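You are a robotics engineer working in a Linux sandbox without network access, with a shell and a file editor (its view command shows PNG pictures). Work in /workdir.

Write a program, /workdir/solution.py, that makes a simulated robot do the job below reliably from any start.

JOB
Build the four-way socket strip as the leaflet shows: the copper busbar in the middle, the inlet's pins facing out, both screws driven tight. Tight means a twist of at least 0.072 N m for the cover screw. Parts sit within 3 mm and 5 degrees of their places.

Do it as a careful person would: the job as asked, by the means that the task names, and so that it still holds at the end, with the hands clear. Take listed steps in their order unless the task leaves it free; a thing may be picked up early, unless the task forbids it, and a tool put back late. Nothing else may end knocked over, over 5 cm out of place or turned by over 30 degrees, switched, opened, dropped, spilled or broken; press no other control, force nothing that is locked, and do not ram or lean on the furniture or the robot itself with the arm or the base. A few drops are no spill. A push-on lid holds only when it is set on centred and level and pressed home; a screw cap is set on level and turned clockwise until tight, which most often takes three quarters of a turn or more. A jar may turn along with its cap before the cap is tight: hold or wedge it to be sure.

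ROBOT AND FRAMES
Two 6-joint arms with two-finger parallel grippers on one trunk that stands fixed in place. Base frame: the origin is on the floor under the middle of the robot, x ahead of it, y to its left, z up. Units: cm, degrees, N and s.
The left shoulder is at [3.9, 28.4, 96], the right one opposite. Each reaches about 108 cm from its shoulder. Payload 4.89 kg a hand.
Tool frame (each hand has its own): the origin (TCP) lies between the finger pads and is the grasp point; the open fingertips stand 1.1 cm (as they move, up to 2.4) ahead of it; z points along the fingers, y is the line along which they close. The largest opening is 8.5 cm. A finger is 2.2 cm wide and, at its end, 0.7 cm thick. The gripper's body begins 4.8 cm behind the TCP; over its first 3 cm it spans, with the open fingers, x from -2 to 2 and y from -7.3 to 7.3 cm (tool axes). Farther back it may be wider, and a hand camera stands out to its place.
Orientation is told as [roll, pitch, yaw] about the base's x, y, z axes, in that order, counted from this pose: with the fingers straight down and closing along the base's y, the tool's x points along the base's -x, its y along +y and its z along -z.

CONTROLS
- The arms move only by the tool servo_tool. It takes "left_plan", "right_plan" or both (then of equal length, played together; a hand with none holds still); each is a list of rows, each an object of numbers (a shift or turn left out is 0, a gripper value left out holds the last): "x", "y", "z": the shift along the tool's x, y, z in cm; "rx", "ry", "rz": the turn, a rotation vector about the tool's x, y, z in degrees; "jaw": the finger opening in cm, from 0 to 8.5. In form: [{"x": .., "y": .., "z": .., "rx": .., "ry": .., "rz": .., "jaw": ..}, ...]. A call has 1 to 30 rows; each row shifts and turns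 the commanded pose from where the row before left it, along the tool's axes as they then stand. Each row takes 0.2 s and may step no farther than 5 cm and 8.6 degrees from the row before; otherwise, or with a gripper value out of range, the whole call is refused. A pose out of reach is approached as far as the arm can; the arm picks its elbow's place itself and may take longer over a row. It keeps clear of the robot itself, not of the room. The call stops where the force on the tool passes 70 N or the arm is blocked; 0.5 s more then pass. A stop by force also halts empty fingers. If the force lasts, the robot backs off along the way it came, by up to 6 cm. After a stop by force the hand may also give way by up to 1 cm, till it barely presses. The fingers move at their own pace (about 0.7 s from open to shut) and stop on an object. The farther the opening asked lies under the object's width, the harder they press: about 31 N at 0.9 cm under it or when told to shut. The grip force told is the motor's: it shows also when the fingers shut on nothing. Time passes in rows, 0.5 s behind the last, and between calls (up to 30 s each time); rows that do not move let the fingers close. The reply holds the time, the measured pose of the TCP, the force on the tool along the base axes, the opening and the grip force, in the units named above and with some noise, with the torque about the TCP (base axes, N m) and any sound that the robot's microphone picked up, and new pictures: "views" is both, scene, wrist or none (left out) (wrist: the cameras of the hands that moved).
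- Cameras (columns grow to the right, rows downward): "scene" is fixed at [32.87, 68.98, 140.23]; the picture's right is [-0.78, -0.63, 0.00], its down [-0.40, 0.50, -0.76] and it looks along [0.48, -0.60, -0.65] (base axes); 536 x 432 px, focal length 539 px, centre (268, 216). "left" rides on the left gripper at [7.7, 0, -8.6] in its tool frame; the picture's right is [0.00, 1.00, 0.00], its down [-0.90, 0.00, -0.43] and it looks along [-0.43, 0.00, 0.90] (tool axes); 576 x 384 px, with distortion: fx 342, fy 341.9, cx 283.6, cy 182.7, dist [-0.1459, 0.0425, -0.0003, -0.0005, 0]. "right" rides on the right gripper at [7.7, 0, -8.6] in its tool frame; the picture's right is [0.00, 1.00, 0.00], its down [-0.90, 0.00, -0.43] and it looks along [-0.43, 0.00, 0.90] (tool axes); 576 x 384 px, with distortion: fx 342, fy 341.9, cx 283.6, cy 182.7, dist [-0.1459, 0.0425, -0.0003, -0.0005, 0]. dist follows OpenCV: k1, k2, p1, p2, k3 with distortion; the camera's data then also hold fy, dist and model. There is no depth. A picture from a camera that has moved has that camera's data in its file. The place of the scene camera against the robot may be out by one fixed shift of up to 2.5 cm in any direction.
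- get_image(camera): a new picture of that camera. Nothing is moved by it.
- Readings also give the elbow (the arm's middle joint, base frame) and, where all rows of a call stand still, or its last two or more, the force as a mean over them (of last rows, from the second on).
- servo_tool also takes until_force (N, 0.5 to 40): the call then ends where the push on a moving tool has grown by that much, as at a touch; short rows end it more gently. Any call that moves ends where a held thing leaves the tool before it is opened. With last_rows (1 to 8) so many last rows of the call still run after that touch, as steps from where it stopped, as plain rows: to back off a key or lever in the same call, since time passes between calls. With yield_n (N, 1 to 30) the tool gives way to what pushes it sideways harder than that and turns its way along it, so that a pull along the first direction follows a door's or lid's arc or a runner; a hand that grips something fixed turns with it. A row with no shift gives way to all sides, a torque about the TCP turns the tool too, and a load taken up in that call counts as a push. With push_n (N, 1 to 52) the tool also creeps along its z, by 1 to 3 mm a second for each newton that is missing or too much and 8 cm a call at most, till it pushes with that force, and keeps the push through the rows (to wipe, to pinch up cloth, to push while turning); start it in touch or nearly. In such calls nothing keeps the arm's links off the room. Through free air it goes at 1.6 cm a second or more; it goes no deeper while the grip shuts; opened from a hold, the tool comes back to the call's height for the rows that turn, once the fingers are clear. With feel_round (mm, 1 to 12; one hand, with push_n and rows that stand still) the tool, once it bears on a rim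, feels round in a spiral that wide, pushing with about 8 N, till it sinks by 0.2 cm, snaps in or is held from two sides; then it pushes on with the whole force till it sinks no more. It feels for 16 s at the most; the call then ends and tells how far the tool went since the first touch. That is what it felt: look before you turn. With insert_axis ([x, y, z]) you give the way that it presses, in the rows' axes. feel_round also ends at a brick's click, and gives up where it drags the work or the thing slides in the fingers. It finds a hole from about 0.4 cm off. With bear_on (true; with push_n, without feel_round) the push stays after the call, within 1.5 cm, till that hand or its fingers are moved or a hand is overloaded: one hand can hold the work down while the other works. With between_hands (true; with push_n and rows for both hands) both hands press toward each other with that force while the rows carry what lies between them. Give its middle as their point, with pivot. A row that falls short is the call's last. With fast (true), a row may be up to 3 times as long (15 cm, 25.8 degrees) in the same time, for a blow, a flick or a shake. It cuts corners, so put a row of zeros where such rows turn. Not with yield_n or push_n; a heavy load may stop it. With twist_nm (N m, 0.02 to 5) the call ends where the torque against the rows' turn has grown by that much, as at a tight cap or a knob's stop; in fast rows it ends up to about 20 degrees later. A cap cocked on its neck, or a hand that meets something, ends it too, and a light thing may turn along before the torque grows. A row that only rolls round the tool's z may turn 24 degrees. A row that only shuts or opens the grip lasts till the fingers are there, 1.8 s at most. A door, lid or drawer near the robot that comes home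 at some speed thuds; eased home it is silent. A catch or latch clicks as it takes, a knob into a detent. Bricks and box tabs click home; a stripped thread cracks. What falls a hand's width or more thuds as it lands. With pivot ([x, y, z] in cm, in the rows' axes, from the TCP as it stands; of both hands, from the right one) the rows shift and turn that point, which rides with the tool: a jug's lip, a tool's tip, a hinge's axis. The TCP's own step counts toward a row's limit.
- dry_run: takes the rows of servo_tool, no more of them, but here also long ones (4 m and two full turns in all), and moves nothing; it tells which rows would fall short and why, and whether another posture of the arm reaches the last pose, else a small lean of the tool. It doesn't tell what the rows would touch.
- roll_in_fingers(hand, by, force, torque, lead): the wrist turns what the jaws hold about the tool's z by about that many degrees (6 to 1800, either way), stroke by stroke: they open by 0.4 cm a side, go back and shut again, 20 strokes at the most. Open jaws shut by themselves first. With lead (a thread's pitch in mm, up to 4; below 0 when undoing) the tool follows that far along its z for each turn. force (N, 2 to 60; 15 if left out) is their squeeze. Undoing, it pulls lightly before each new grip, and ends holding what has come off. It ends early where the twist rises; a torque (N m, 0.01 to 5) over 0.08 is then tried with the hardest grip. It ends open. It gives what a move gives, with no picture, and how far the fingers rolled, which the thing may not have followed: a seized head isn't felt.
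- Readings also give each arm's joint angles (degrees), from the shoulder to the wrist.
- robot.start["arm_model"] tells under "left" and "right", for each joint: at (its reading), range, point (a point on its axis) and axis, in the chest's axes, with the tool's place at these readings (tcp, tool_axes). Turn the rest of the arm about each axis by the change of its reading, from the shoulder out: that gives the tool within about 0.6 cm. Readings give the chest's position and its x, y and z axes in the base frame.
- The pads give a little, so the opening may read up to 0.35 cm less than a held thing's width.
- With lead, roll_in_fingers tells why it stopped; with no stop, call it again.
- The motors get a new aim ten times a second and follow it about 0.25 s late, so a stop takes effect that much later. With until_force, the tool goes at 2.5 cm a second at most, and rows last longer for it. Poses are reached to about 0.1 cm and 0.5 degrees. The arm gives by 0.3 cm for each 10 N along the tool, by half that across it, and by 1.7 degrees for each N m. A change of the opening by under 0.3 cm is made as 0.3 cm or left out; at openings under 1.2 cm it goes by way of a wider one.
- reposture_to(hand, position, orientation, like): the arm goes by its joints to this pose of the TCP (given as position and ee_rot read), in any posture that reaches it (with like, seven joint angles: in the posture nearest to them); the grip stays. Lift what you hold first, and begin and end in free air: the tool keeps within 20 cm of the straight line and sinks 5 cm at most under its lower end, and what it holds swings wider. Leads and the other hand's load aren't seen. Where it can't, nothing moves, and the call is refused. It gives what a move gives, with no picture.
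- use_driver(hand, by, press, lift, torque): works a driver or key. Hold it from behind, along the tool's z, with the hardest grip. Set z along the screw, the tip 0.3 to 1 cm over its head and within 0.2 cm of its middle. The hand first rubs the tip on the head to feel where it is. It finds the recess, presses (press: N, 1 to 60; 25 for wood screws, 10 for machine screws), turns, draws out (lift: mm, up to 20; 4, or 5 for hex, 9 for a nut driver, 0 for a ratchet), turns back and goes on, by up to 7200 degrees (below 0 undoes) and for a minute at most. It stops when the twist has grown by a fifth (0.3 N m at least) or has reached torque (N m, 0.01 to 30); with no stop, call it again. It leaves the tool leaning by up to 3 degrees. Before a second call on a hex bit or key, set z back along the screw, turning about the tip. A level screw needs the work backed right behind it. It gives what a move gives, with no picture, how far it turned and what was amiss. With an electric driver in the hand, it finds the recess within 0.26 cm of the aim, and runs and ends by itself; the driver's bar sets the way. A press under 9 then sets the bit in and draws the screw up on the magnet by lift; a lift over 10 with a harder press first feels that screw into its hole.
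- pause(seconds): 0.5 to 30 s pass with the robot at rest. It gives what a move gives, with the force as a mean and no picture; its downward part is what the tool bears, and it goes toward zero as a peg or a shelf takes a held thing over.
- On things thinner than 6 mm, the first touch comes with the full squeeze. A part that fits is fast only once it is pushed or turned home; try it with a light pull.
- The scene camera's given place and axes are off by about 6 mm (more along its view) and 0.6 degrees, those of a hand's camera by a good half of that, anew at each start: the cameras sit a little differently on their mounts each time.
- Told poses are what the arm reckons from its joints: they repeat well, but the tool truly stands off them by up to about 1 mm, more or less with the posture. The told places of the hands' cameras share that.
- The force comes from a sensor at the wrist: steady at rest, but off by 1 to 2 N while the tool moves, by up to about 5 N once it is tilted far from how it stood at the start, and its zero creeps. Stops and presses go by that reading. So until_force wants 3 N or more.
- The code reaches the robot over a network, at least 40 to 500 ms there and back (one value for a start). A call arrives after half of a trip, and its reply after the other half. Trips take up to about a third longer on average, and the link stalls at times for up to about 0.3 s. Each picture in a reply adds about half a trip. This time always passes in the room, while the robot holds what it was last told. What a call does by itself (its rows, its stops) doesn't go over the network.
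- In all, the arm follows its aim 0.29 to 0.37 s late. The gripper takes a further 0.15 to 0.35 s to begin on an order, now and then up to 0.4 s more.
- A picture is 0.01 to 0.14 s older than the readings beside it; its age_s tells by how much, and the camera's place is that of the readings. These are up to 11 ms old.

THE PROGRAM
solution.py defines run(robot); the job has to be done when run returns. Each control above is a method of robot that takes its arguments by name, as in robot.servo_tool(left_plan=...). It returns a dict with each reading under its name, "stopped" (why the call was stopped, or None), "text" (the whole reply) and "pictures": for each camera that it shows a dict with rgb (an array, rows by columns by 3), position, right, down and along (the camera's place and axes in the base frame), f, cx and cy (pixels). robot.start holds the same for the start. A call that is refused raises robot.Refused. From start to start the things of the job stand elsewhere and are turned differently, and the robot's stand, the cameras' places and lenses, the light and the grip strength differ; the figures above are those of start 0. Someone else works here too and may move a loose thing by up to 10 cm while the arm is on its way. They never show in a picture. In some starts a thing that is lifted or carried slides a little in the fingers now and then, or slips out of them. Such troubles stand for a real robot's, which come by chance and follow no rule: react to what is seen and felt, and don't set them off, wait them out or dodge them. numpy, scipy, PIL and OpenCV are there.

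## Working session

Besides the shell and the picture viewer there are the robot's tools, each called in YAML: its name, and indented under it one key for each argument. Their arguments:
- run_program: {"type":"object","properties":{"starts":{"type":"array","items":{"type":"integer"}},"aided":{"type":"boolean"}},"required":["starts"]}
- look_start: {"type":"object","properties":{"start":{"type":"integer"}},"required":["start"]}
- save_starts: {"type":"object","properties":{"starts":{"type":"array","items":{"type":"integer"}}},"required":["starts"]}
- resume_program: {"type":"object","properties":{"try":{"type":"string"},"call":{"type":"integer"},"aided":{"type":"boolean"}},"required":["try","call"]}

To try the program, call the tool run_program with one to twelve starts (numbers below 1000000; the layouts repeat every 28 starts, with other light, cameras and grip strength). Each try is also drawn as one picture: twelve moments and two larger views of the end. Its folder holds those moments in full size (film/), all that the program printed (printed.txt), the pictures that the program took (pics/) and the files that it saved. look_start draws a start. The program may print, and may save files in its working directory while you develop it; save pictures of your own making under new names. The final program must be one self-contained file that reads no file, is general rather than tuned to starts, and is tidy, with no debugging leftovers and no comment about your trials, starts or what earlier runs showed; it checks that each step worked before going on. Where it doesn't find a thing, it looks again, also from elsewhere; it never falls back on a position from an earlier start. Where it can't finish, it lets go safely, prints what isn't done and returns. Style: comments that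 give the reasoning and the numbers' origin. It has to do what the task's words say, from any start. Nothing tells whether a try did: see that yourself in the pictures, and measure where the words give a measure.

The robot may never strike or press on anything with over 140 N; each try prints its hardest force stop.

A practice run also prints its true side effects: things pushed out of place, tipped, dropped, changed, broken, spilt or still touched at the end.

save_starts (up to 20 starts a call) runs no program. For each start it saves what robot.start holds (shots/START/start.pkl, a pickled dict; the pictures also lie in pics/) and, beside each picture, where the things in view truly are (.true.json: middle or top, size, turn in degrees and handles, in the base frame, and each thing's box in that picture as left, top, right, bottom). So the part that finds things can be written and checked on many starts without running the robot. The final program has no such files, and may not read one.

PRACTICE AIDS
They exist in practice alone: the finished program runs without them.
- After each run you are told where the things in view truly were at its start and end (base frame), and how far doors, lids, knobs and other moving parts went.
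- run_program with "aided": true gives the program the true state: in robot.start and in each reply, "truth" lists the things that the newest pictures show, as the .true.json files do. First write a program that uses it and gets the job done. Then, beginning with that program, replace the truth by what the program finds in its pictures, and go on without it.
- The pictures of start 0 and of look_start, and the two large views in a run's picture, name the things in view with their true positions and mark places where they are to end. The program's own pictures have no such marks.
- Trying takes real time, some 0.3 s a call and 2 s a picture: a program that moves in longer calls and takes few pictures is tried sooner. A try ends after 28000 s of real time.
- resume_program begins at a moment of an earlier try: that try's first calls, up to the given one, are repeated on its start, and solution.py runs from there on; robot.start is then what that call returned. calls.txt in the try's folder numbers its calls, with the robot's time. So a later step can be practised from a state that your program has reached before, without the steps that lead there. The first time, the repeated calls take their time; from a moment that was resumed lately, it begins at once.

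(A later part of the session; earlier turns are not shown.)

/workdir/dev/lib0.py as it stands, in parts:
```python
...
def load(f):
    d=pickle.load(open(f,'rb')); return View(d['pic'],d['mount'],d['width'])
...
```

```bash
cd /workdir && cat src/90_job.py
```

```text
# ---------------------------------------------------------------------------------------------
# The job
# ---------------------------------------------------------------------------------------------

# Seats in the base. Within a step of the leaflet, the parts that need the fingers beside them
# go in before their neighbours.
BUSBAR_SEATS = [(4.8, -1.4), (4.8, 1.4), (4.8, 0)]  # brass, brass, copper
SMALL_SEATS = {SURGE_BLOCK: (-12.2, 1.3), CUTOUT: (-12.2, -1.3), LENS: (-6.2, -1.7), INLET: (-15, 0), ROCKER: (-9.2, 0)}
# A screw is taken from the mat and held upright by one grasp, so the hand leans at both ends.
SCREW_TILTS = (60, 55)
SCREW_ENTRY = 0.8  # how deep it goes before the leaning fingertips meet the cover
THREAD_START = 0.75  # how much deeper its thread begins
# Places around a hole that leave no gap if the hole takes a tip within 1 of its middle. A grasp errs most along x.
PECKS = sorted(np.vstack([disc(2.8, corners=6)[:, ::-1], disc(5.4, corners=12)]), key=lambda at: length(at * (1, 1.3)))
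# For the slender things: within what distance their hole takes the tip, how far it then sinks at least,
# and what push (N) they bear on the rim without folding over in the fingers.
SLENDER = {SCREW: (0.1, 0.5, 4), DRIVER: (0.2, 0.2, 6)}
TIGHT = 0.13  # N m: well over the 0.072 asked for, and half of what turns the whole strip on the mat


def righted(tool, screw, share=1.0):
    """A leaning tool's pose after that share of a swing to upright, about the head of a screw."""
    return turned(tool, -share * yaw_and_tilt(tool)[1] * tool[:3, 1], apply(screw, SCREW_HEAD * UP))


class Seat(NamedTuple):
    holder: Thing
    local: np.ndarray  # the part's pose in its holder
    depth: float  # how much higher the part stands when it bears on the rim

    @property
    def pose(self):
        return self.holder.pose @ self.local

    def turned_like(self, part, T):
        """This seat in the one of the part's equivalent turns that is nearest to T."""
        return self._replace(local=min(part.kind.alike(self.local),
                                       key=lambda local: length(rotvec(inverse(T) @ self.holder.pose @ local))))

    def holds(self, part):
        """Is the part here, with no corner of it left up on the rim?"""
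        misses = [apply(part.pose, part.kind.hull) - apply(T, part.kind.hull) for T in part.kind.alike(self.pose)]
        play, sunk = (1, 1.5) if part.kind in SLENDER else (0.5, 0.5)  # a screw may be on its thread, or driven
        return any(length(miss[:, :2]).max() < play and -sunk < miss[:, 2].min() and miss[:, 2].max() < 0.6 * self.depth
                   for miss in misses)


class Assembly(Worker):
    def __init__(self, robot):
        super().__init__(robot)
        self.base, self.cover, self.driver, self.block = (self.bench.all(kind)[0]
                                                          for kind in (BASE, COVER, DRIVER, DRIVER_BLOCK))
        self.driving_hand = None
        stock = self.bench.all
        self.driven = dict.fromkeys(stock(SCREW), 0)  # degrees
        busbars = zip(stock(BRASS) + stock(COPPER), BUSBAR_SEATS)
        inserts = zip(stock(INSERT), ((x, 0) for x in SOCKETS))
        shutters = zip(stock(SHUTTER), stock(INSERT))
        small_parts = ((stock(kind)[0], place) for kind, place in SMALL_SEATS.items())
        self.seats = {  # in the leaflet's order
            **{part: Seat(self.base, pose((*place, POCKET_FLOOR)), 0.7) for part, place in [*busbars, *inserts]},
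            **{part: Seat(insert, pose((0, 0, RECESS_FLOOR)), 0.3) for part, insert in shutters},
            **{part: Seat(self.base, pose((*place, POCKET_FLOOR)), 0.7) for part, place in small_parts}}

    def survey(self):
        """Finds everything, and the error of each hand's camera from views of the base."""
        views = self.overview()
        self.bench.map_room(views)
        self.bench.take_stock(views)
        if self.base.lost:
            self.search_bench()
        self.bench.map_room(views)
        for hand in self.hands[::-1]:
            point = min((apply(self.base.pose, (x, 0, 1)) for x in (-8, 0, 8)), key=lambda p: length(p - hand.shoulder))
            close = self.look_round(point, 6, 21, [hand])
            calibrate(hand, BASE, self.base.pose, close)
            self.note("calibrated", hand.name, hand.mount)  # DEV
            views += close
        for thing in self.bench.stock:
            thing.lose()
        self.bench.take_stock(views)
        self.note("missing", [thing.kind.name for thing in self.bench.lost])  # DEV
        self.search_bench()
        self.bench.map_room(views)
        self.driving_hand = min(self.hands, key=lambda hand: length(hand.shoulder - self.block.middle))

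    def aim_at(self, part, seat):
        """Measures the held part and what takes it in one picture, so that the arm's errors cancel."""
        view = part.holder.look()
        self.measure_held(part, view)
        return self.confirm(seat.holder.root, [view])

    def push_in(self, part, seat):
        """Lowers the held part into its seat, and lets go."""
        hand, over = part.holder, seat.depth + 4

        def goal(height):
            return hand.within_reach(raised(seat.pose @ inverse(part.local), height))

        for _ in range(3):
            if part.kind is COVER:  # it has the parts to clear, and is held aside since it would hide the base
                over, aside = STRIP_TOP + HEADROOM, 6.5 * seat.pose[:3, 1] * np.sign(-seat.pose[0, 1])
                self.travel(hand, hand.within_reach(shifted(goal(over), aside)))
            else:
                self.travel(hand, goal(over))
            if not self.aim_at(part, seat):
                continue
            if not hand.reaches(seat.pose @ inverse(part.local), 0.6):
                break
            hand.go(goal(over))
            hand.descend(goal(seat.depth + 1.6), goal(seat.depth + 0.6))
            if part.kind is not COVER and not self.aim_at(part, seat):
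                continue
            hand.settle(goal(seat.depth + 0.6), part.kind.radius)
            self.note("settled", inverse(goal(seat.depth + 0.6)) @ hand.pose)  # DEV
            if self.feel_in(part, seat):
                if part.kind is SCREW:
                    self.onto_thread(part, seat)
                if part.kind is COVER:
                    self.rub_home(hand)
                return self.let_go(part, seat.pose)
            hand.rise(2)
        raise Setback(f"the {part.kind.name} does not go into its seat")

    def feel_in(self, part, seat):
        """Takes the held part down from right over its seat, and tells whether it has gone home."""
        hand, depth, goal = part.holder, seat.depth, seat.pose @ inverse(part.local)
        capture, entry, press = SLENDER.get(part.kind, (0, 0, 12))

        def gap():
            return hand.pose[2, 3] - goal[2, 3]

        def is_home():  # the screwdriver drops the rest of the way
            return gap() < (1 if part.kind is DRIVER else 0.6 * min(depth, 0.5))

        hand.touch(raised(goal, -0.8), press)
        self.note("touch gap", gap(), inverse(goal) @ hand.pose, hand.force)  # DEV
        if part.kind in SLENDER:  # it is lifted from place to place, since rubbing would fold it over as well
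            for at in itertools.takewhile(lambda _: gap() > depth - entry, PECKS):
                beside = shifted(goal, flat(0, 0, 0, yaw_and_tilt(goal)[0])[:3, :2] @ at * capture)
                hand.go(raised(hand.pose, 1.6), raised(beside, depth + 1.4), raised(beside, depth + 0.5), step=0.6)
                hand.touch(raised(beside, -0.8), press)
                self.note("peck", at, flat(0, 0, 0, -yaw_and_tilt(hand.pose)[0])[:3, :3] @ (hand.pose - goal)[:3, 3])  # DEV
            if gap() > depth - entry:
                return False
        if not is_home():
            hand.play([hand.pose] * 3, push_n=10, feel_round=3, insert_axis=[*map(float, -hand.pose[2, :3])])
            hand.touch(raised(hand.pose, -depth - 0.8), press)
            self.note("felt", gap(), inverse(goal) @ hand.pose, hand.force)  # DEV
        return is_home()

    def rub_home(self, hand):
        """Rubs the cover round within its play, since the edge of a hole may rest on the rocker's shoulder.

        The push is light, or it would not slip. The arm's give takes up most of the circle.
        """
        circle = disc(1, corners=16)
        way = [circle[0] / 2, *circle, circle[0], circle[0] / 2, (0, 0), (0, 0)]
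        for _ in range(2):
            hand.play([shifted(hand.pose, np.r_[at, 0]) for at in way], push_n=4)
            self.note("rubbed", hand.pose, hand.force)  # DEV

    def onto_thread(self, screw, seat):
        """Rights the hand, so that its fingertips clear the cover, and lowers the screw onto its thread.

        The head has to slip round in the pads. The screw sinks during the swing, and so presses the
        strip onto the mat instead of dragging it along.
        """
        hand = screw.holder

        def gap():
            return (apply(screw.pose, SCREW_HEAD * UP) - apply(seat.pose, SCREW_HEAD * UP))[2] + THREAD_START

        sink = gap() + 0.15
        hand.play([raised(righted(hand.pose, screw.pose, share), -sink * min(1, 1.25 * share))
                   for share in [*np.linspace(0, 1, 16)[1:], 1]])
        self.note("swung", sink, gap(), hand.force)  # DEV
        hand.touch(raised(hand.pose, -1), 5, 0.1)
        self.note("on thread", gap(), hand.force)  # DEV
        if gap() > 0.3:  # let go that high, it can spring out and jolt the parts
            raise Setback("the screw binds in its hole")

    def sits(self, part, seat, views):
        """Measures from these views how the part has come to sit, and tells whether that is as it should."""
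        if part.kind is SCREW:  # on its thread, its head is 0.45 cm above the cover, and may lean 0.2 cm aside
            head, plain = find_head(raised(seat.pose, SCREW_ENTRY), views)
            self.note("head", head, plain)  # DEV
            return plain > 0.6 and length(head[:2]) < 0.35

        def misplaced(T):
            return apply(T, part.kind.hull) - apply(seat.pose, part.kind.hull)

        shape, others = self.bench.shape_of(part), self.bench.others(part)
        fits = [fit(shape, seat.pose, views, ANY_POSE, others, doubt) for doubt in (0, 0.7)]
        T, quality = max(fits, key=lambda found: found[1] - 0.15 * min(1, length(misplaced(found[0])).max()))
        if part.kind is COVER and quality > 0.4 and np.abs(misplaced(T)[:, 2]).max() < 0.25:
            self.base.put(flat(*T[:2, 3], BENCH_TOP, yaw_of(T)))  # down all round, so the hidden base went along
        part.put(right_way_round(part.kind, T, views, others) if part.kind is INLET else T)
        self.note("inspect", part.kind.name, quality, inverse(seat.pose) @ T, seat.holds(part), *[f[1] for f in fits])  # DEV
        return quality > (0.25 if part.kind is DRIVER else 0.3) and seat.holds(part)

    def inspect(self, part, seat):
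        views = self.look_round(part.middle, 3, 18 + part.kind.radius / 3)
        if part.kind is not COVER:
            self.confirm(seat.holder.root, views)
        if not self.sits(part, seat, views):
            part.lose()
            raise Setback(f"the {part.kind.name} does not sit as it should")
        part.put(seat.pose, seat.holder)

    def fit_part(self, part, seat, tilts=UPRIGHT):
        def allows(hand, there, goal):
            """With a screw, the hand has to swing upright along the strip; across it, it would tip the strip."""
            return part.kind is not SCREW or (abs(there[:3, 1] @ self.base.pose[:3, 0]) < 0.55
                                              and hand.reaches(righted(there, goal)))

        def plan():
            return plan_grasp(self.bench, self.hands, part, part.kind.alike(seat.pose), tilts,
                              tightest=0, tilt_cost=0.02, allows=allows)

        if part.holder is not seat.holder:
            grasp = None if seat.holds(part) else self.fetch(part, plan, self.hands)
            seat = seat.turned_like(part, grasp.goal if grasp else part.pose)
            if grasp:
                self.push_in(part, seat)
            self.inspect(part, seat)

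    def check_parts(self):
        """Looks the parts over once more, and refits any that later work has jolted out of its seat."""
        views = [view for x in (-11, 0, 9) for view in self.look_round(apply(self.base.pose, (x, 0, 2)), 2, 21)]
        self.confirm(self.base, views)
        for part, seat in self.seats.items():
            if part.holder is seat.holder and part.kind not in (COPPER, BRASS):  # the inserts hold those down
                seat = seat.turned_like(part, part.pose)
                if self.sits(part, seat, views):
                    part.put(seat.pose, seat.holder)
                else:
                    part.lose()
        self.find_lost()
        for part, seat in self.seats.items():
            self.fit_part(part, seat)

    def place_base(self):
        """Shifts the base, if need be, so that the screwdriver's hand reaches both screws upright."""
        def beyond_reach(points):
            return np.maximum(length(points - self.driving_hand.shoulder[:2]).max(-1) - 88, 0)

        for _ in range(4):
            if beyond_reach(apply(self.base.pose, [(x, 0, 0) for x in SCREW_HOLES])[:, :2]) < 1:
                return
            places = self.bench.free_places(self.base, np.eye(4), yaw_of(self.base.pose) + SLIGHT_TURNS, beyond_reach)
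            if not self.move(self.base, [T for merit, T in places if merit > places[0][0] - 0.3]):
                break
        raise Setback("there is no place for the base within the screwdriver's reach")

    def fit_cover(self):
        cover, seat = self.cover, Seat(self.base, pose((0, 0, COVER_SEAT)), 0.5)
        if not seat.holds(cover):
            if apply(cover.pose, COVER.hull)[:, 2].max() > BENCH_TOP + 3.5 and cover.pose[2, 2] > 0.7:  # it is on askew
                self.fetch(cover, lambda: plan_grasp(self.bench, self.hands, cover, [raised(cover.pose, 8)]),
                           self.hands)
                self.put_aside(cover)
            self.place_base()
            self.check_parts()
        self.fit_part(cover, seat)

    def cover_gaps(self):
        """Looks how much higher than in its seat the cover's corners stand."""
        views = self.look_round(self.cover.middle, 3, 23)
        self.confirm(self.base, views)
        fits = [fit(COVER, self.cover.pose, views, ANY_POSE, self.bench.others(self.base), doubt) for doubt in (0, 0.7)]
        T, _ = max(fits, key=lambda found: found[1])
        self.note("cover gap", _, inverse(self.cover.pose) @ T, apply(T, COVER.hull)[4:, 2] - BENCH_TOP - STRIP_TOP)  # DEV
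        return (apply(T, COVER.hull) - apply(self.cover.pose, COVER.hull))[:, 2]

    def close_cover(self):
        """Sees to it that the cover is down all round, or the screws would clamp it askew.

        It rests on two posts only, so it can tip while a screw is set in, and stay up on the rocker's
        shoulder. Lifting it a little, not as far as the screws' heads, lets it come square again.
        """
        cover = self.cover
        self.fit_cover()
        self.place_base()
        for _ in range(3):
            gaps = self.cover_gaps()
            if max(np.ptp(gaps), gaps.mean()) < 0.25:  # no more than the camera's errors
                return
            grasp = plan_grasp(self.bench, self.hands, cover, [cover.pose], UPRIGHT, tightest=0)
            if grasp and self.take(cover, grasp, lift=False):
                hand = grasp.hand
                hand.go(raised(hand.pose, 0.4), step=0.2)
                hand.touch(raised(hand.pose, -1.2))
                self.rub_home(hand)
                self.let_go(cover, self.base.pose @ pose((0, 0, COVER_SEAT)), self.base)
        if self.cover_gaps().mean() > 0.45:  # with less, it may be within the 3 mm allowed
            raise Setback("the cover does not go down")

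    def drive(self, screw, seat):
        driver, hand = self.driver, self.driving_hand

        def plan():
            return plan_grasp(self.bench, [hand], driver, DRIVER.alike(raised(driver.pose, 5)), (0,))

        def goal(height):
            """The tool's pose with the tip that high over the cover, and the wrist in the middle of its range."""
            tip = raised(seat.pose, SCREW_ENTRY + height)
            return min((tip @ flat(0, 0, 0, yaw) @ inverse(driver.local) for yaw in range(0, 360, 15)),
                       key=lambda T: abs(hand.posture(T)[1]))

        def tip_height():
            return driver.pose[2, 3] - BENCH_TOP - STRIP_TOP

        self.fit_part(screw, seat, SCREW_TILTS)
        if driver.holder is not hand:
            self.put_driver_back()
            self.fetch(driver, plan, [hand])
        for _ in range(3):  # aiming anew also finds out whether the screwdriver has slid in the fingers
            self.travel(hand, goal(4))
            if not self.aim_at(driver, seat):
                continue
            hand.descend(goal(2))
            hand.touch(goal(0), 4, 0.1)
            self.note("head touched", tip_height())  # DEV
            start = goal(tip_height() + 0.7)
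            hand.go(raised(start, 1), start, step=0.5)
            hand.settle(start, 10)
            load = hand.weigh(0.5)
            # It must also be down: after its six turns, or with the tip level with the cover, not 0.5 cm higher.
            tight = self.turn_till_tight(hand, screw) and (self.driven[screw] > 5.5 * 360 or tip_height() < 0.3)
            self.draw_out(hand, load)
            if tight:
                print(f"A screw is tight: it resists {TIGHT} N m after {self.driven[screw] / 360:.1f} turns.")
                return
        screw.put(screw.pose)  # to be looked at anew
        raise Setback("the screw does not come tight")

    def turn_till_tight(self, hand, screw):
        """Tells whether the screw has come to resist with the full twist from the very start of a call."""
        for _ in range(8):  # a call makes about two turns
            reply = hand.call("use_driver", hand=hand.name, by=3600, press=10, lift=4, torque=TIGHT)
            self.note("drove", reply["turned"], self.driver.pose[2, 3] - BENCH_TOP - STRIP_TOP, hand.opening)  # DEV
            self.driven[screw] += reply["turned"]
            if hand.opening < 1:
                raise Setback("the screwdriver has slipped out of the fingers")
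            grown = "twist" in (reply["stopped"] or "")
            if reply["stopped"] and (not grown or reply["turned"] < 12):
                return grown
        return False

    def draw_out(self, hand, load):
        """Lifts the screwdriver off a screw; `load` is what the hand bears with it alone.

        The bit may stick in the recess and take the strip's end along, which weighs 3.5 N. So it is
        lifted just clear, and given time to come loose.
        """
        down = hand.pose
        for _ in range(3):
            hand.go(raised(down, 0.8), step=0.4)
            if any(hand.weigh(1.5) < load + 2.4 for _ in range(4)):  # the sensor reads 1 N more after a move up
                self.note("drawn out", load, hand.force)  # DEV
                return hand.rise(3)
            hand.touch(down, 8)
        raise Setback("the screwdriver sticks in the screw")

    def put_driver_back(self):
        seat = Seat(self.block, pose((0, 0, BLOCK_FLOOR)), BLOCK_TOP - BLOCK_FLOOR)
        hand = self.driver.holder
        if isinstance(hand, Hand):
            local = min((seat.local @ flat(0, 0, 0, yaw) for yaw in range(0, 360, 15)),
                        key=lambda T: abs(hand.posture(self.block.pose @ T @ inverse(self.driver.local))[1]))
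            seat = seat._replace(local=local)
            self.push_in(self.driver, seat)
            self.inspect(self.driver, seat)
        elif not self.driver.holder:
            self.fit_part(self.driver, seat, (45, 55, -45, -55))

    def tidy_up(self):
        self.put_driver_back()
        block, home = self.block, self.block.first_taken_at
        for _ in range(3):
            if home is None or length((block.pose - home)[:2, 3]) < 2.5:
                return
            # It is square, and was never turned by as much as an eighth of a turn.
            yaw = yaw_of(block.pose) + wrap(yaw_of(home) - yaw_of(block.pose), 90)
            self.move(block, [flat(*home[:3, 3] - short * X, yaw + turn)
                              for turn in (0, -10, 10) for short in (0, 1.5)])
        raise Setback("the screwdriver's block cannot be put back")

    def steps(self):
        """What is to be done and how, in the leaflet's order."""
        screws = [(screw, Seat(self.base, pose((x, 0, STRIP_TOP - SCREW_ENTRY)), SCREW_ENTRY))
                  for screw, x in zip(self.bench.all(SCREW), SCREW_HOLES)]
        return [("finding the parts", self.survey),
                *((f"fitting the {part.kind.name}", functools.partial(self.fit_part, part, seat))
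                  for part, seat in self.seats.items()),
                ("fitting the cover", self.fit_cover),
                *(("setting a screw in", functools.partial(self.fit_part, *screw, SCREW_TILTS)) for screw in screws),
                ("closing the cover", self.close_cover),
                *(("driving a screw", functools.partial(self.drive, *screw)) for screw in screws),
                ("putting the screwdriver back", self.tidy_up)]

    def free_hands(self):
        """Backs out of whatever went wrong and puts down what the hands still hold."""
        for hand in self.hands:
            if hand.is_out and hand.pose[2, 3] < BENCH_TOP + 25:
                hand.rise(5)
            for thing in [thing for thing in self.bench.stock if thing.holder is hand]:
                hand.set_jaw(0)
                if hand.opening > 0.08 and thing is self.driver:
                    with contextlib.suppress(Setback):
                        self.put_driver_back()
                    if thing.holder is not hand:
                        continue
                    hand.rise(5)
                    hand.set_jaw(0)
                if hand.opening > 0.08:
                    self.put_aside(thing)
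                thing.lose()

    def attempt(self, name, step):
        """Carries a step out, with a few fresh starts. Returns the last setback if it never worked."""
        last, self.vain_searches = None, 0
        for _ in range(15):
            try:
                if last:
                    self.free_hands()
                    self.find_lost()
                step()
                return None
            except (Setback, ValueError) as setback:  # the latter comes of pictures that show no edge to fit
                self.note("SETBACK", setback if isinstance(setback, Setback) else __import__("traceback").format_exc())  # DEV
                print(f"Setback in {name}: {setback}")
                last = setback
                if self.vain_searches > 2:
                    break
        return last

    def work(self):
        steps = self.steps()
        for number, (name, step) in enumerate(steps):
            setback = self.attempt(name, step)
            if setback:
                print(f"Giving up, since {setback}. Not done: {', '.join(name for name, _ in steps[number:])}.")
                break
        else:
            print("The strip is built, and the screwdriver is back in its block.")
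        for finish in [self.free_hands] + [functools.partial(self.travel, hand, hand.park) for hand in self.hands]:
            try:
                finish()
            except Setback as setback:
                print(f"The hands are not clear, since {setback}.")


def run(robot):
    Assembly(robot).work()
```

```bash
cd /workdir && cat dev/k31.py; echo -----; cat dev/k32.py; echo -----; cat dev/build.sh; echo -----; cat dev/devtail.py; echo -----; cat dev/mkstate.py; echo ----; cat dev/off.py; echo ----; cat dev/e25.py; echo ----; cat dev/final.sh; nproc; free -g
```

```text
exec(open('/workdir/dev/off.py').read())
# collects rectified tops of shutters, eye on the +y side
out=[]
runs=[r.split('/')[-2] for r in sorted(glob.glob('/workdir/runs/0[45]*/v100.pkl'))][int(sys.argv[1])::2]
for run in runs:
    k=0
    for f in sorted(glob.glob(f'/workdir/runs/{run}/v*.pkl'))[20:130]:
        d=pickle.load(open(f,'rb')); cam=d['pose']@d['mount']; v=None
        if any(h for n,T,h in d['things']) or any(n=='cover' and T[2,3]>74.5 for n,T,h in d['things']): continue
        for i,(n,T,h) in enumerate(d['things']):
            if n!='shutter' or T[2,2]<.95: continue
            eye=apply(inverse(T),cam[:3,3])-(0,0,.95)
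            if length(eye)>24 or abs(eye[1])<3: continue
            v=v or rv(run,int(f[-7:-4])); oth=[o for j,o in enumerate(v.things) if j!=i]
            if not v.shows(apply(T,[(x,y,.97) for x in (-1,1) for y in (-1.5,0,1.5)]),oth).all(): continue
            T,q=fit(SHUTTER,T,[v],ON_BENCH,oth,.3)
            if q<.5: continue
            if apply(inverse(T),cam[:3,3])[1]<0: T=T@flat(0,0,0,180)
            ys,xs=np.arange(-1.7,1.7,.02),np.arange(-1.2,1.21,.04); G=np.dstack([*np.meshgrid(xs,ys),np.full((len(ys),len(xs)),.95)])
            u=v.pixels(apply(T,G)); out.append((run,int(f[-7:-4]),apply(inverse(T),cam[:3,3])-(0,0,.95),v.shades_at(u).astype(np.float16),T[2,3]))
pickle.dump(out,open(f'/workdir/tmp/ribs{sys.argv[1]}.pkl','wb')); print(len(out))
-----
import pickle,numpy as np,collections
D=sum((pickle.load(open(f'/workdir/tmp/ribs{k}.pkl','rb')) for k in (0,1)),[])
ys=np.arange(-1.7,1.7,.02)
def c(d,y0,ch=0,w=.22):
    p=d[3][:,15:46,ch].astype(float).mean(1); f=lambda y:np.interp(y,ys,p)
    return np.mean([(f(y-w)+f(y+w))/2-f(y) for y in y0])
S=np.array([(abs(d[2][1])/d[2][2],np.linalg.norm(d[2]),abs(d[2][0])/abs(d[2][1]),c(d,(-.86,.23)),c(d,(-.32,.74)),c(d,(-.86,.23),1),c(d,(-.32,.74),1)) for d in D])
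for lo,hi in ((.1,.25),(.25,.4),(.4,.55),(.55,.7),(.7,.9),(.9,1.2),(1.2,9)):
    s=S[(S[:,0]>=lo)&(S[:,0]<hi)]
    if len(s): print(lo,hi,len(s),'dist',s[:,1].mean().round(1),'red',(1000*np.percentile(s[:,3],(0,5,25,50,95))).round(),'null',(1000*np.percentile(s[:,4],(0,5,50,95,100))).round(),'green',(1000*np.percentile(s[:,5],(5,50))).round(),(1000*np.percentile(s[:,6],(50,95))).round())
R=collections.defaultdict(list)
for d,s in zip(D,S):
    if s[0]>.55: R[d[0]].append((s[3],s[4],s[0]))
for r,a in R.items():
    a=np.array(a); print(r,len(a),'ob',a[:,2].mean().round(2),(1000*a[:,0]).round().astype(int).tolist()[:12],'null',(1000*a[:,1]).round().astype(int).tolist()[:12])
-----
#!/bin/bash
# dev/build.sh [run step]: builds solution.py with dev logging; with arguments, for resuming at that step
cd /workdir; cat src/*.py dev/devtail.py > solution.py
if [ -n "$1" ]; then sed -i "s/^RESUME = None/RESUME = ('$1', $2)/" solution.py; grep "=== step $2\$" runs/$1/log.txt; fi
if [ -n "$3" ]; then sed -i "s/^STOP = 99/STOP = $3/" solution.py; fi
if [ -n "$SKIP" ]; then sed -i "s/^SKIP = ()/SKIP = $SKIP/" solution.py; fi
if [ -n "$EXP" ]; then sed -i "/^#EXP/r $EXP" solution.py; fi
python3 -m py_compile solution.py; date
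-----


# DEV ONLY
import pickle, traceback, copy
_LOG = open('log.txt', 'w'); _S = {'t': 0, 'pic': 0, 'call': 0}
def _f(a):
    if isinstance(a, Grasp):
        T = a.goal @ inverse(a.held)
        return f'{a.hand.name} tool{np.round(a.tool[:3,3],2).tolist()} open {a.opening:.1f} goal{np.round(T[:3,3],1).tolist()} yt{np.round(yaw_and_tilt(T)).tolist()}'
    if isinstance(a, np.ndarray) and a.shape == (4, 4):
        return '[' + ' '.join(f'{x:.2f}' for x in a[:3, 3]) + ' | ' + ' '.join(f'{x:.1f}' for x in rotvec(a)) + ']'
    if isinstance(a, np.ndarray): return str(np.round(a, 2).tolist())
    if isinstance(a, (float, np.floating)): return f'{a:.2f}'
    return str(a)
def _note(self, *a):
    _LOG.write(f"{_S['t']:.0f}s c{_S['call']} p{_S['pic']} " + ' '.join(map(_f, a)) + '\n'); _LOG.flush()
Worker.note = _note
_hn = Hand.note; _SEEN = set()
def _hnote(self, r):
    _S['t'] = r['time_s']
    for t in r.get('truth') or ():
        if t['name'] not in _SEEN: _SEEN.add(t['name']); _note(None, 'TRUTH', {k: v for k, v in t.items() if k != 'box'})
    for l in r.get('text', '').split('\n'):
        if l and not l.startswith(('time_s', 'left_', 'right_', 'chest', 'stops so far')) and 'changed by as much as was asked' not in l and 'joints allow' not in l and _S['call']: _note(None, '   >>', l[:220])
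    return _hn(self, r)
Hand.note = _hnote
_look = Hand.look
def _hlook(self):
    v = _look(self); _S['pic'] += 1
    pic = dict(v.picture); pic['rgb'] = cv2.imencode('.png', pic['rgb'])[1]
    pickle.dump(dict(pic=pic, hand=self.name, opening=self.opening, mount=self.mount, pose=self.pose,
                     things=[(t.kind.name, t.pose, isinstance(t.holder, Hand)) for t in _S['w'].bench.things]), open(f"v{_S['pic']:03d}.pkl", 'wb'))
    return v
Hand.look = _hlook
class _R:
    def __init__(s, r): s.r = r; s.start = r.start; s.Refused = r.Refused
    def __getattr__(s, n):
        def f(**k):
            _S['call'] += 1
            return getattr(s.r, n)(**k)
        return f
_init = Worker.__init__
def _winit(self, robot): _S['w'] = self; _init(self, robot)
Worker.__init__ = _winit
def _save(w, n):
    T = w._all; idx = lambda h: h.name if isinstance(h, Hand) else T.index(h) if h else None
    pickle.dump(dict(things=[(t.kind.name, t.local, idx(t.holder), t.lost, t in w.bench.stock) for t in T], on_mat=np.packbits(w.bench.on_mat), clutter=w.bench.clutter[::5, ::5].copy(),
        hands=[(h.mount, h.pads, h.pose, h.opening) for h in w.hands], home=[t.first_taken_at for t in T], dh=w.driving_hand.name, S={k: v for k, v in _S.items() if k != 'w'}), open(f'state{n:02d}.pkl', 'wb'))
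def _load(w, f):
    d = pickle.load(open(f, 'rb')); K = {k.name: k for k in globals().values() if isinstance(k, Kind)}; T = w._all
    for t, (n, l, h, lost, _) in zip(T, d['things']): t.kind, t.local, t.lost, t.holder = K[n], l, lost, None if h is None else T[h] if isinstance(h, int) else w.hands[h == 'right']
    w.bench.stock = [t for t, x in zip(T, d['things']) if x[4]]
    w.bench.on_mat = np.unpackbits(d['on_mat']).reshape(w.bench.on_mat.shape) > 0; w.bench.clutter = np.kron(d['clutter'], np.ones((5, 5), np.float32))
    for h, x in zip(w.hands, d['hands']): h.mount, h.pads, h.pose, h.opening = x
    w.driving_hand = w.hands[d['dh'] == 'right']
    for t, x in zip(T, d['home']): t.first_taken_at = x
    _S.update(d['S'])
RESUME = None
STOP = 99
SKIP = ()
if SKIP: Assembly.check_parts = lambda self: None
_steps = Assembly.steps
def _dsteps(self):
    first = 0; self._all = list(self.bench.stock); steps = _steps(self)
    if RESUME:
        _load(self, f'/workdir/runs/{RESUME[0]}/state{RESUME[1]:02d}.pkl'); first = RESUME[1]
    def wrap_(n, name, step):
        done = []
        def f():
            if n and not done: _save(self, n); self.note('=== step', n); done.append(1)
            step()
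        return name, f
    return [wrap_(n, *s) for n, s in enumerate(steps) if first <= n < STOP and n not in SKIP]
Assembly.steps = _dsteps
_hinit = Hand.__init__
def _hi(self, robot, name):
    if RESUME: robot.start = pickle.load(open('/workdir/shots/0/start.pkl', 'rb'))
    _hinit(self, robot, name)
Hand.__init__ = _hi
#EXP
_run = run
def run(robot):
    try: _run(_R(robot))
    except Exception:
        _note(None, traceback.format_exc()); print(traceback.format_exc()[-160:])
    print('end', _S['t'], _S['call'], _S['pic'])
-----
exec(open('/workdir/dev/k26.py').read().split("if __name__")[0])
def dump(s,R,w,n):
    T=w.bench.stock; idx=lambda h: h.name if isinstance(h,Hand) else T.index(h) if h else None
    pickle.dump(dict(things=[(t.kind.name,t.local,idx(t.holder),t.lost,True) for t in T],on_mat=np.packbits(w.bench.on_mat),clutter=w.bench.clutter[::5,::5].copy(),
      hands=[(R.H[h.name].mount,h.pads,h.pose,h.opening) for h in w.hands],home=[None]*len(T),dh='right',S=dict(t=0,pic=0,call=1)),open(f'/workdir/runs/067_start{s}/state{n}.pkl','wb'))
R,w=world(201)
for sc,x in zip(w.bench.all(SCREW),SCREW_HOLES): sc.put(w.base.pose@pose((x,0,STRIP_TOP-SCREW_ENTRY)),w.base)
dump(201,R,w,20)
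R,w=world(208); a,b=w.bench.all(SCREW)
if a.middle[0]<90: a.local,b.local=b.local,a.local
a.put(w.base.pose@pose((SCREW_HOLES[0],0,STRIP_TOP-SCREW_ENTRY)),w.base); dump(208,R,w,19)
----
import sys,glob,pickle,json,time; sys.path.insert(0,'/workdir')
from tools_montage import montage
for f in sorted(glob.glob('/workdir/src/*.py')): exec(compile(open(f).read(),f,'exec'))
np.set_printoptions(suppress=True,precision=2,linewidth=200)
_st=pickle.load(open('/workdir/shots/0/start.pkl','rb'))
def told_camera(p): return framed(p['right'],p['down'],p['along'],p['position'])
class FH:
    def __init__(s,name,D=None,opening=8.5):
        s.name=name; s.opening=opening
        s.told_mount=inverse(shifted(FINGERS_DOWN,_st[name+'_position']))@told_camera(_st['pictures'][name]); s.mount=s.told_mount@(np.eye(4) if D is None else D)
    def view(s,pic): s.pose=told_camera(pic)@inverse(s.told_mount); return View(pic,s)
CALS=pickle.load(open('/workdir/tmp/cals.pkl','rb'))
def survey(s,cal=True):
    out=[]
    for h in ('left','right'):
        H=FH(h,CALS[s,h] if cal else None); out+=[H.view(pickle.load(open(f'/workdir/survey/{s}/{h}_{k}.pkl','rb'))['pic']) for k in range(4)]
    return out
def truth(s): return json.load(open(f'/workdir/shots/{s}/pics/000_scene.true.json'))['things']
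def fmt(T): return np.round(np.r_[T[:3,3],rotvec(T)],2).tolist()
def draw(v,items,scale=2,gamma=.7):
    im=cv2.resize(v.picture['rgb'][:,:,::-1],None,fx=scale,fy=scale,interpolation=cv2.INTER_CUBIC); im=np.clip(255*(im/255.)**gamma,0,255).astype(np.uint8)
    for shape,T in items:
        e=Edges(v,shape,T,[o for o in items if o[1] is not T])
        for u in v.pixels(apply(T,shape.points[e.index])): cv2.circle(im,tuple(int(round(a)) for a in ((u+.5)*scale-.5)*16),10,(0,255,255),-1,cv2.LINE_AA,4)
    return im
def crop(v,items,half=40,scale=3):
    u=v.pixels(apply(items[0][1],items[0][0].middle))*scale
    return cv2.getRectSubPix(draw(v,items,scale),(2*half*scale,2*half*scale),(float(u[0]),float(u[1])))
KN={k.name:k for k in list(globals().values()) if isinstance(k,Kind)}
def rv(run,n):
    d=pickle.load(open(glob.glob(f'/workdir/runs/{run}/v{n:03d}.pkl')[0],'rb')); pic=d['pic']; pic['rgb']=cv2.imdecode(pic['rgb'],1)
    H=FH(d['hand'],None,d['opening'])
    if 'pose' in d: H.pose,H.mount=d['pose'],d['mount']
    else: off=d.get('offset',np.eye(4)); H.pose=told_camera(pic)@inverse(d['mount'])@off; H.mount=inverse(off)@d['mount']@d['err']
    v=View(pic,H); T=[(n,T,h) for n,T,h in d['things'] if n!='strip']+[(n,T@pose((0,0,z)),h) for k,T,h in d['things'] if k=='strip' for n,z in (('base',0),('cover',.7))]
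    v.things=[(KN[n],T) for n,T,h in T]; v.held=[v.things[i] for i,t in enumerate(T) if t[2]]
    return v
def zoom(v,p,items,half=60,scale=3,gamma=.6):
    u=(v.pixels(np.array(p,float))+.5)*scale-.5
    return cv2.getRectSubPix(draw(v,items,scale,gamma),(2*half*scale,2*half*scale),(float(u[0]),float(u[1])))
def run_views(run,ns,cal=None):
    """views of a run with the mounts as they were after calibration"""
    st=pickle.load(open(sorted(glob.glob(f'/workdir/runs/{run}/state*.pkl'))[0],'rb')); vs=[rv(run,n) for n in ns]
    for v in vs: v.hand.mount=st['hands'][v.hand.name=='right'][0]
    return vs
def why(v,S,T,oth,half=80,scale=3,at=None):
    """overlay: red = edge not found, blue = paint wrong, green = fine"""
    e=Edges(v,S,T,oth); pts,rate,miss,sure=e.match(T,2); found=sure/(1+(miss/np.maximum(.9,.045*length(rate)))**4)
    im=draw(v,[],scale,.8)
    for u,f,p,o in zip(v.pixels(pts),found,e.painted,e.outline): cv2.circle(im,tuple(int(a) for a in (u+.5)*scale),1,(0,0,255) if f<.5 else (255,0,0) if o and p<.5 else (0,255,0),-1)
    u=(v.pixels(apply(T,S.middle if at is None else at))+.5)*scale
    return cv2.getRectSubPix(im,(2*half*scale,2*half*scale),(float(u[0]),float(u[1])))
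----
_ld=_load
def _load(w,f):
    _ld(w,f)
    r=w.robot.pause(seconds=.5)
    for h in w.hands: h.note(r)
----
#!/bin/bash
cd /workdir; cat src/*.py | grep -v '# DEV$' > solution.py; python3 -m py_compile solution.py
python3 - <<'P'
import ast,re,collections
s=open('/workdir/solution.py').read(); t=ast.parse(s)
print(len(s.splitlines()),'lines; longest',max(map(len,s.splitlines())),'; over 120:',[i+1 for i,l in enumerate(s.splitlines()) if len(l)>120])
words=collections.Counter(re.findall(r'\w+',s))
defs=[n.name for n in ast.walk(t) if isinstance(n,(ast.FunctionDef,ast.ClassDef))]+[n.id for n in ast.walk(t) if isinstance(n,ast.Name) and isinstance(n.ctx,ast.Store)]+[n.attr for n in ast.walk(t) if isinstance(n,ast.Attribute) and isinstance(n.ctx,ast.Store)]
print('once:',[d for d in set(defs) if words[d]==1])
for f in ast.walk(t):
    if isinstance(f,ast.FunctionDef):
        st={n.id for n in ast.walk(f) if isinstance(n,ast.Name) and isinstance(n.ctx,ast.Store)}|{a.arg for a in f.args.args}; ld={n.id for n in ast.walk(f) if isinstance(n,ast.Name) and isinstance(n.ctx,ast.Load)}
        if st-ld-{'_','self'}: print('unused in',f.name,st-ld-{'_','self'})
print([l.strip() for l in s.splitlines() if re.search(r'DEV|self\.note\(|truth|open\(|pickle',l)])
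P
date
2
               total        used        free      shared  buff/cache   available
Mem:               3           0           3           0           0           3
Swap:              0           0           0
```

```bash
cd /workdir && cat runs/072_start214/printed.txt; ls runs/072_start214 | head -20; wc -l runs/072_start214/calls.txt; grep -n "left the tool" runs/072_start214/calls.txt | cut -c1-250; ls runs/072_start214/pics | wc -l; head -5 runs/072_start214/calls.txt | cut -c1-300
```

```text
Setback in fitting the brass busbar: stopped in row 7 (left hand): the held thing left the tool; the commanded pose is now the measured one
Setback in fitting the shutter: stopped in row 13 (right hand): the held thing left the tool; the commanded pose is now the measured one
A screw is tight: it resists 0.13 N m after 6.3 turns.
A screw is tight: it resists 0.13 N m after 5.7 turns.
Setback in putting the screwdriver back: stopped in row 7 (right hand): the held thing left the tool; the commanded pose is now the measured one
The strip is built, and the screwdriver is back in its block.
calls.txt
film
film.png
pics
printed.txt
solution.py
857 runs/072_start214/calls.txt
360
1 2.5 s servo_tool
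2 5.5 s servo_tool
3 6.8 s servo_tool
4 10.5 s servo_tool
5 11.9 s servo_tool
```

```bash
cd /workdir && ls runs/072_start214/pics | grep png | sed -n '75,115p' | tr '\n' ' '; cat runs/072_start214/pics/454_*.json; echo; sed -n '325,360p' runs/072_start214/calls.txt | tr '\n' ';'; cat dev/k26.py; cat tools_montage.py
```

```text
332_right.png 334_right.png 336_right.png 338_right.png 346_right.png 349_right.png 355_right.png 357_right.png 359_right.png 361_right.png 369_right.png 372_right.png 381_right.png 383_right.png 386_right.png 389_right.png 396_right.png 399_right.png 410_right.png 412_right.png 414_right.png 416_right.png 426_right.png 428_right.png 431_right.png 434_right.png 441_right.png 444_right.png 454_right.png 456_right.png 458_right.png 461_right.png 468_right.png 471_right.png 477_right.png 479_right.png 481_right.png 483_right.png 490_right.png 493_right.png 503_left.png {"position": [77.92, -26.4, 93.79], "right": [-1.0, 0.0041, -0.0063], "down": [0.001, 0.9021, 0.4315], "along": [0.0074, 0.4315, -0.9021], "f": 342.0, "cx": 283.6, "cy": 182.7, "fy": 341.9, "dist": [-0.1459, 0.0425, -0.0003, -0.0005, 0], "model": "radial", "age_s": 0.111}
325 1030.9 s servo_tool;326 1033.2 s servo_tool;327 1035.8 s servo_tool;328 1038.0 s servo_tool;329 1043.4 s servo_tool;330 1045.9 s servo_tool;331 1049.0 s servo_tool;332 1051.7 s servo_tool;333 1053.0 s servo_tool;334 1058.4 s servo_tool;335 1059.7 s servo_tool;336 1065.1 s servo_tool;337 1066.4 s servo_tool;338 1074.7 s servo_tool;339 1077.3 s servo_tool;340 1078.8 s servo_tool;341 1080.8 s servo_tool;342 1083.4 s servo_tool;343 1085.9 s servo_tool;344 1087.8 s servo_tool;345 1090.5 s servo_tool;346 1094.4 s servo_tool;347 1095.7 s servo_tool;348 1097.9 s servo_tool;349 1100.6 s servo_tool;350 1101.9 s servo_tool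;351 1105.0 s servo_tool;352 1107.2 s servo_tool;353 1109.6 s servo_tool;354 1111.9 s servo_tool;355 1114.5 s servo_tool;356 1119.7 s servo_tool;357 1122.1 s servo_tool;358 1125.1 s servo_tool;359 1127.6 s servo_tool;360 1128.8 s servo_tool;exec(open('/workdir/dev/tidy.py').read())
class Rb: start=_st; Refused=KeyError
def world(s):
    R=open_run(s); w=Assembly(Rb); w.note=lambda *a:None; b=w.bench
    for n,T in pickle.load(open(f'/workdir/tmp/found{s%28}.pkl','rb')): next(t for t in b.all(KN[n]) if t.lost).put(T)
    b.map_room([R.view(n) for n,_ in R.names[:20]])
    r=RUNS[s]; w.base.put(flat(r[4],r[5],74,r[6])); w.driver.put(w.driver.pose,w.block); w.driving_hand=w.hands[1]
    for p,seat in w.seats.items(): p.put(seat.pose,seat.holder)
    w.cover.put(w.base.pose@pose((0,0,COVER_SEAT)),w.base)
    return R,w
if __name__=='__main__':
  for s,groups,at in ((208,((629,631,633),(637,639,641),(651,653,655)),(82.8,-3.5)),(204,((624,626,628),(631,633,636),(639,641,644)),(98.6,5.8))):
    R,w=world(s); b=w.bench; sc=min(b.all(SCREW),key=lambda t:length(t.middle[:2]-at))
    for ns in groups:
        sc.lose(); b.take_stock([R.view(n) for n in ns],np.array(at)[:,None]+[-14.,14],.42,True)
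        print(s,ns,sc.lost or (round(sc.quality,2),fmt(sc.pose),np.round(sc.pose[:3,2],2)))
        if sc.lost: continue
        with_it,without_it=b.obstacles(),b.obstacles(sc)
        for skews in ((0,),SKEWS):
            hs=holds(sc,ANY_TILT,skews); ok=[]
            for merit,tool,width,n in hs:
                able=[h for h in w.hands if h.reaches(tool)]
                if able: ok.append((without_it.admit(able[0],tool,width,.1,.12),any(with_it.admit(h,tool,width+k,.3,.12) for k in (.9,2.5) for h in able)))
            print('  holds',len(hs),'reach',len(ok),np.sum(ok,0) if ok else 0)
        pl=w.open_places(sc,SCREW.rests[0],w.hands); print('  places',len(pl),[bool(plan_grasp(b,w.hands,sc,pl,ANY_TILT,sk)) for sk in ((0,),SKEWS)])
import sys, cv2, numpy as np
def montage(files, cols, out, scale=1.0):
    ims=[cv2.imread(f) if isinstance(f,str) else f for f in files]
    ims=[cv2.resize(i,None,fx=scale,fy=scale,interpolation=cv2.INTER_CUBIC) for i in ims]
    h=max(i.shape[0] for i in ims); w=max(i.shape[1] for i in ims)
    rows=(len(ims)+cols-1)//cols
    M=np.zeros((rows*h,cols*w,3),np.uint8)
    for k,i in enumerate(ims):
        M[(k//cols)*h:(k//cols)*h+i.shape[0],(k%cols)*w:(k%cols)*w+i.shape[1]]=i
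    cv2.imwrite(out,M)
if __name__=='__main__':
    montage(sys.argv[4:],int(sys.argv[2]),sys.argv[1],float(sys.argv[3]))
```

```bash
cd /workdir && python3 - <<'P'
import json
t=json.load(open('shots/0/pics/000_scene.true.json'))
for x in t['things']: print(x)
P
ls -t tmp/*.png | head
```

```text
{'name': 'strip base', 'centre': [76.9, 6.6, 75.7], 'size': [32.0, 5.4, 3.4], 'yaw': -95.0, 'tilt': 0, 'foot_top_z': [74.0, 77.4], 'box': [216, 164, 352, 264]}
{'name': 'brass busbar', 'centre': [64.5, 37.6, 75.2], 'size': [14.2, 0.6, 1.6], 'yaw': -92.0, 'tilt': 0, 'foot_top_z': [74.4, 76.0], 'box': [189, 318, 261, 389]}
{'name': 'copper busbar', 'centre': [85.8, 28.8, 74.8], 'size': [14.2, 0.6, 1.6], 'yaw': 176.0, 'tilt': 0, 'foot_top_z': [74.0, 75.6], 'box': [141, 232, 198, 279]}
{'name': 'brass busbar', 'centre': [68.1, 37.6, 75.2], 'size': [14.2, 0.6, 1.6], 'yaw': -92.0, 'tilt': 0, 'foot_top_z': [74.4, 76.0], 'box': [170, 306, 243, 374]}
{'name': 'socket insert', 'centre': [80.8, 46.0, 75.1], 'size': [4.0, 4.7, 2.3], 'yaw': 136.0, 'tilt': 0, 'foot_top_z': [74.0, 76.3], 'box': [87, 315, 124, 347]}
{'name': 'safety shutter', 'centre': [67.9, -41.9, 74.5], 'size': [2.6, 3.0, 1.0], 'yaw': -32.0, 'tilt': 0, 'foot_top_z': [74.0, 75.0], 'box': [435, 117, 453, 128]}
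{'name': 'socket insert', 'centre': [84.9, 36.0, 75.1], 'size': [4.0, 4.7, 2.3], 'yaw': 180.0, 'tilt': 0, 'foot_top_z': [74.0, 76.3], 'box': [120, 262, 159, 297]}
{'name': 'safety shutter', 'centre': [62.6, 7.9, 74.5], 'size': [2.6, 3.0, 1.0], 'yaw': -84.0, 'tilt': 0, 'foot_top_z': [74.0, 75.0], 'box': [338, 239, 361, 257]}
{'name': 'socket insert', 'centre': [68.8, 16.4, 75.1], 'size': [4.0, 4.7, 2.3], 'yaw': 10.0, 'tilt': 0, 'foot_top_z': [74.0, 76.3], 'box': [275, 240, 309, 273]}
{'name': 'safety shutter', 'centre': [105.0, -25.4, 74.5], 'size': [2.6, 3.0, 1.0], 'yaw': -93.0, 'tilt': 0, 'foot_top_z': [74.0, 75.0], 'box': [273, 97, 283, 107]}
{'name': 'socket insert', 'centre': [94.5, 35.2, 75.1], 'size': [4.0, 4.7, 2.3], 'yaw': -29.0, 'tilt': 0, 'foot_top_z': [74.0, 76.3], 'box': [89, 236, 122, 266]}
{'name': 'safety shutter', 'centre': [76.5, -22.0, 74.5], 'size': [2.6, 3.0, 1.0], 'yaw': -64.0, 'tilt': 0, 'foot_top_z': [74.0, 75.0], 'box': [361, 141, 367, 151]}
{'name': 'power inlet', 'centre': [69.5, -35.9, 75.2], 'size': [1.6, 2.8, 2.4], 'yaw': -32.0, 'tilt': 0, 'foot_top_z': [74.0, 76.4], 'box': [419, 121, 435, 135]}
{'name': 'overload cutout', 'centre': [81.6, -24.0, 75.8], 'size': [1.4, 1.6, 3.7], 'yaw': 178.0, 'tilt': 0, 'foot_top_z': [74.0, 77.7], 'box': [349, 122, 358, 140]}
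{'name': 'surge block', 'centre': [62.7, -6.9, 75.1], 'size': [1.4, 1.2, 2.2], 'yaw': 127.0, 'tilt': 0, 'foot_top_z': [74.0, 76.2], 'box': [387, 196, 396, 210]}
{'name': 'rocker unit', 'centre': [61.2, -27.6, 75.9], 'size': [2.2, 3.0, 3.8], 'yaw': -62.0, 'tilt': 0, 'foot_top_z': [74.0, 77.8], 'box': [437, 145, 455, 165]}
tmp/a.png
tmp/i219.png
tmp/i210.png
tmp/end72.png
tmp/check72.png
tmp/m68.png
tmp/051_start54.png
tmp/051_start39.png
tmp/b.png
tmp/room10.png
```

```bash
cd /workdir && export OMP_NUM_THREADS=1 && cat dev/tidy.py | head -40; python3 tools_montage.py tmp/a.png 3 1 runs/072_start214/pics/{428,431,434,441,444,454,456,458,461,468,471,477}_right.png
```

```text
exec(open('/workdir/dev/off.py').read())
import os,re
class Run:
    def __init__(s,run,base):
        s.d=f'/workdir/runs/{run}/pics/'; s.names=sorted((int(f.split('_')[0]),f.split('_')[1][:-4]) for f in os.listdir(s.d) if f.endswith('.png') and not f.startswith('000'))
        s.H={}
        for h in ('left','right'):
            H=s.H[h]=FH(h)
            st=json.load(open(s.d+f'000_{h}.json')) if os.path.exists(s.d+f'000_{h}.json') else None
        vs=[s.view(n) for n,_ in s.names[8:20]]
        for h in ('right','left'): calibrate(s.H[h],BASE,base,[v for v in vs if v.hand.name==h])
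    def view(s,n,opening=8.5):
        h=dict(s.names)[n]; p=json.load(open(s.d+f'{n:03d}_{h}.json')); p['rgb']=cv2.imread(s.d+f'{n:03d}_{h}.png')[:,:,::-1].copy()
        s.H[h].opening=opening; return s.H[h].view(p)
    def first_drive(s): return next(int(l.split()[0]) for l in open(s.d+'../calls.txt') if 'use_driver' in l)
RUNS={200:('066',72,-17.7,-91,72.0,-17.8,-92),201:('067',70.7,-13.5,-121,70.5,-13.5,-121),202:('067',81.4,-1.5,-92,81.4,-1.6,-92),203:('067',77.2,-9.3,-90,77.2,-9.3,-91),204:('067',74.2,-.3,-54,74.1,-.4,-54),205:('067',74.6,-8.1,-92,74.6,-7.1,-94),206:('067',69.9,-11.6,89,70,-11.5,89),207:('067',75.3,-7.5,-91,75.3,-7.9,-91),208:('067',75.8,-7,-90,76.2,-7.1,-90),209:('067',70,-2,-53,70.1,-2,-54)}
def open_run(s): r=RUNS[s]; return Run(f'{r[0]}_start{s}',flat(r[1],r[2],74,r[3]))
```

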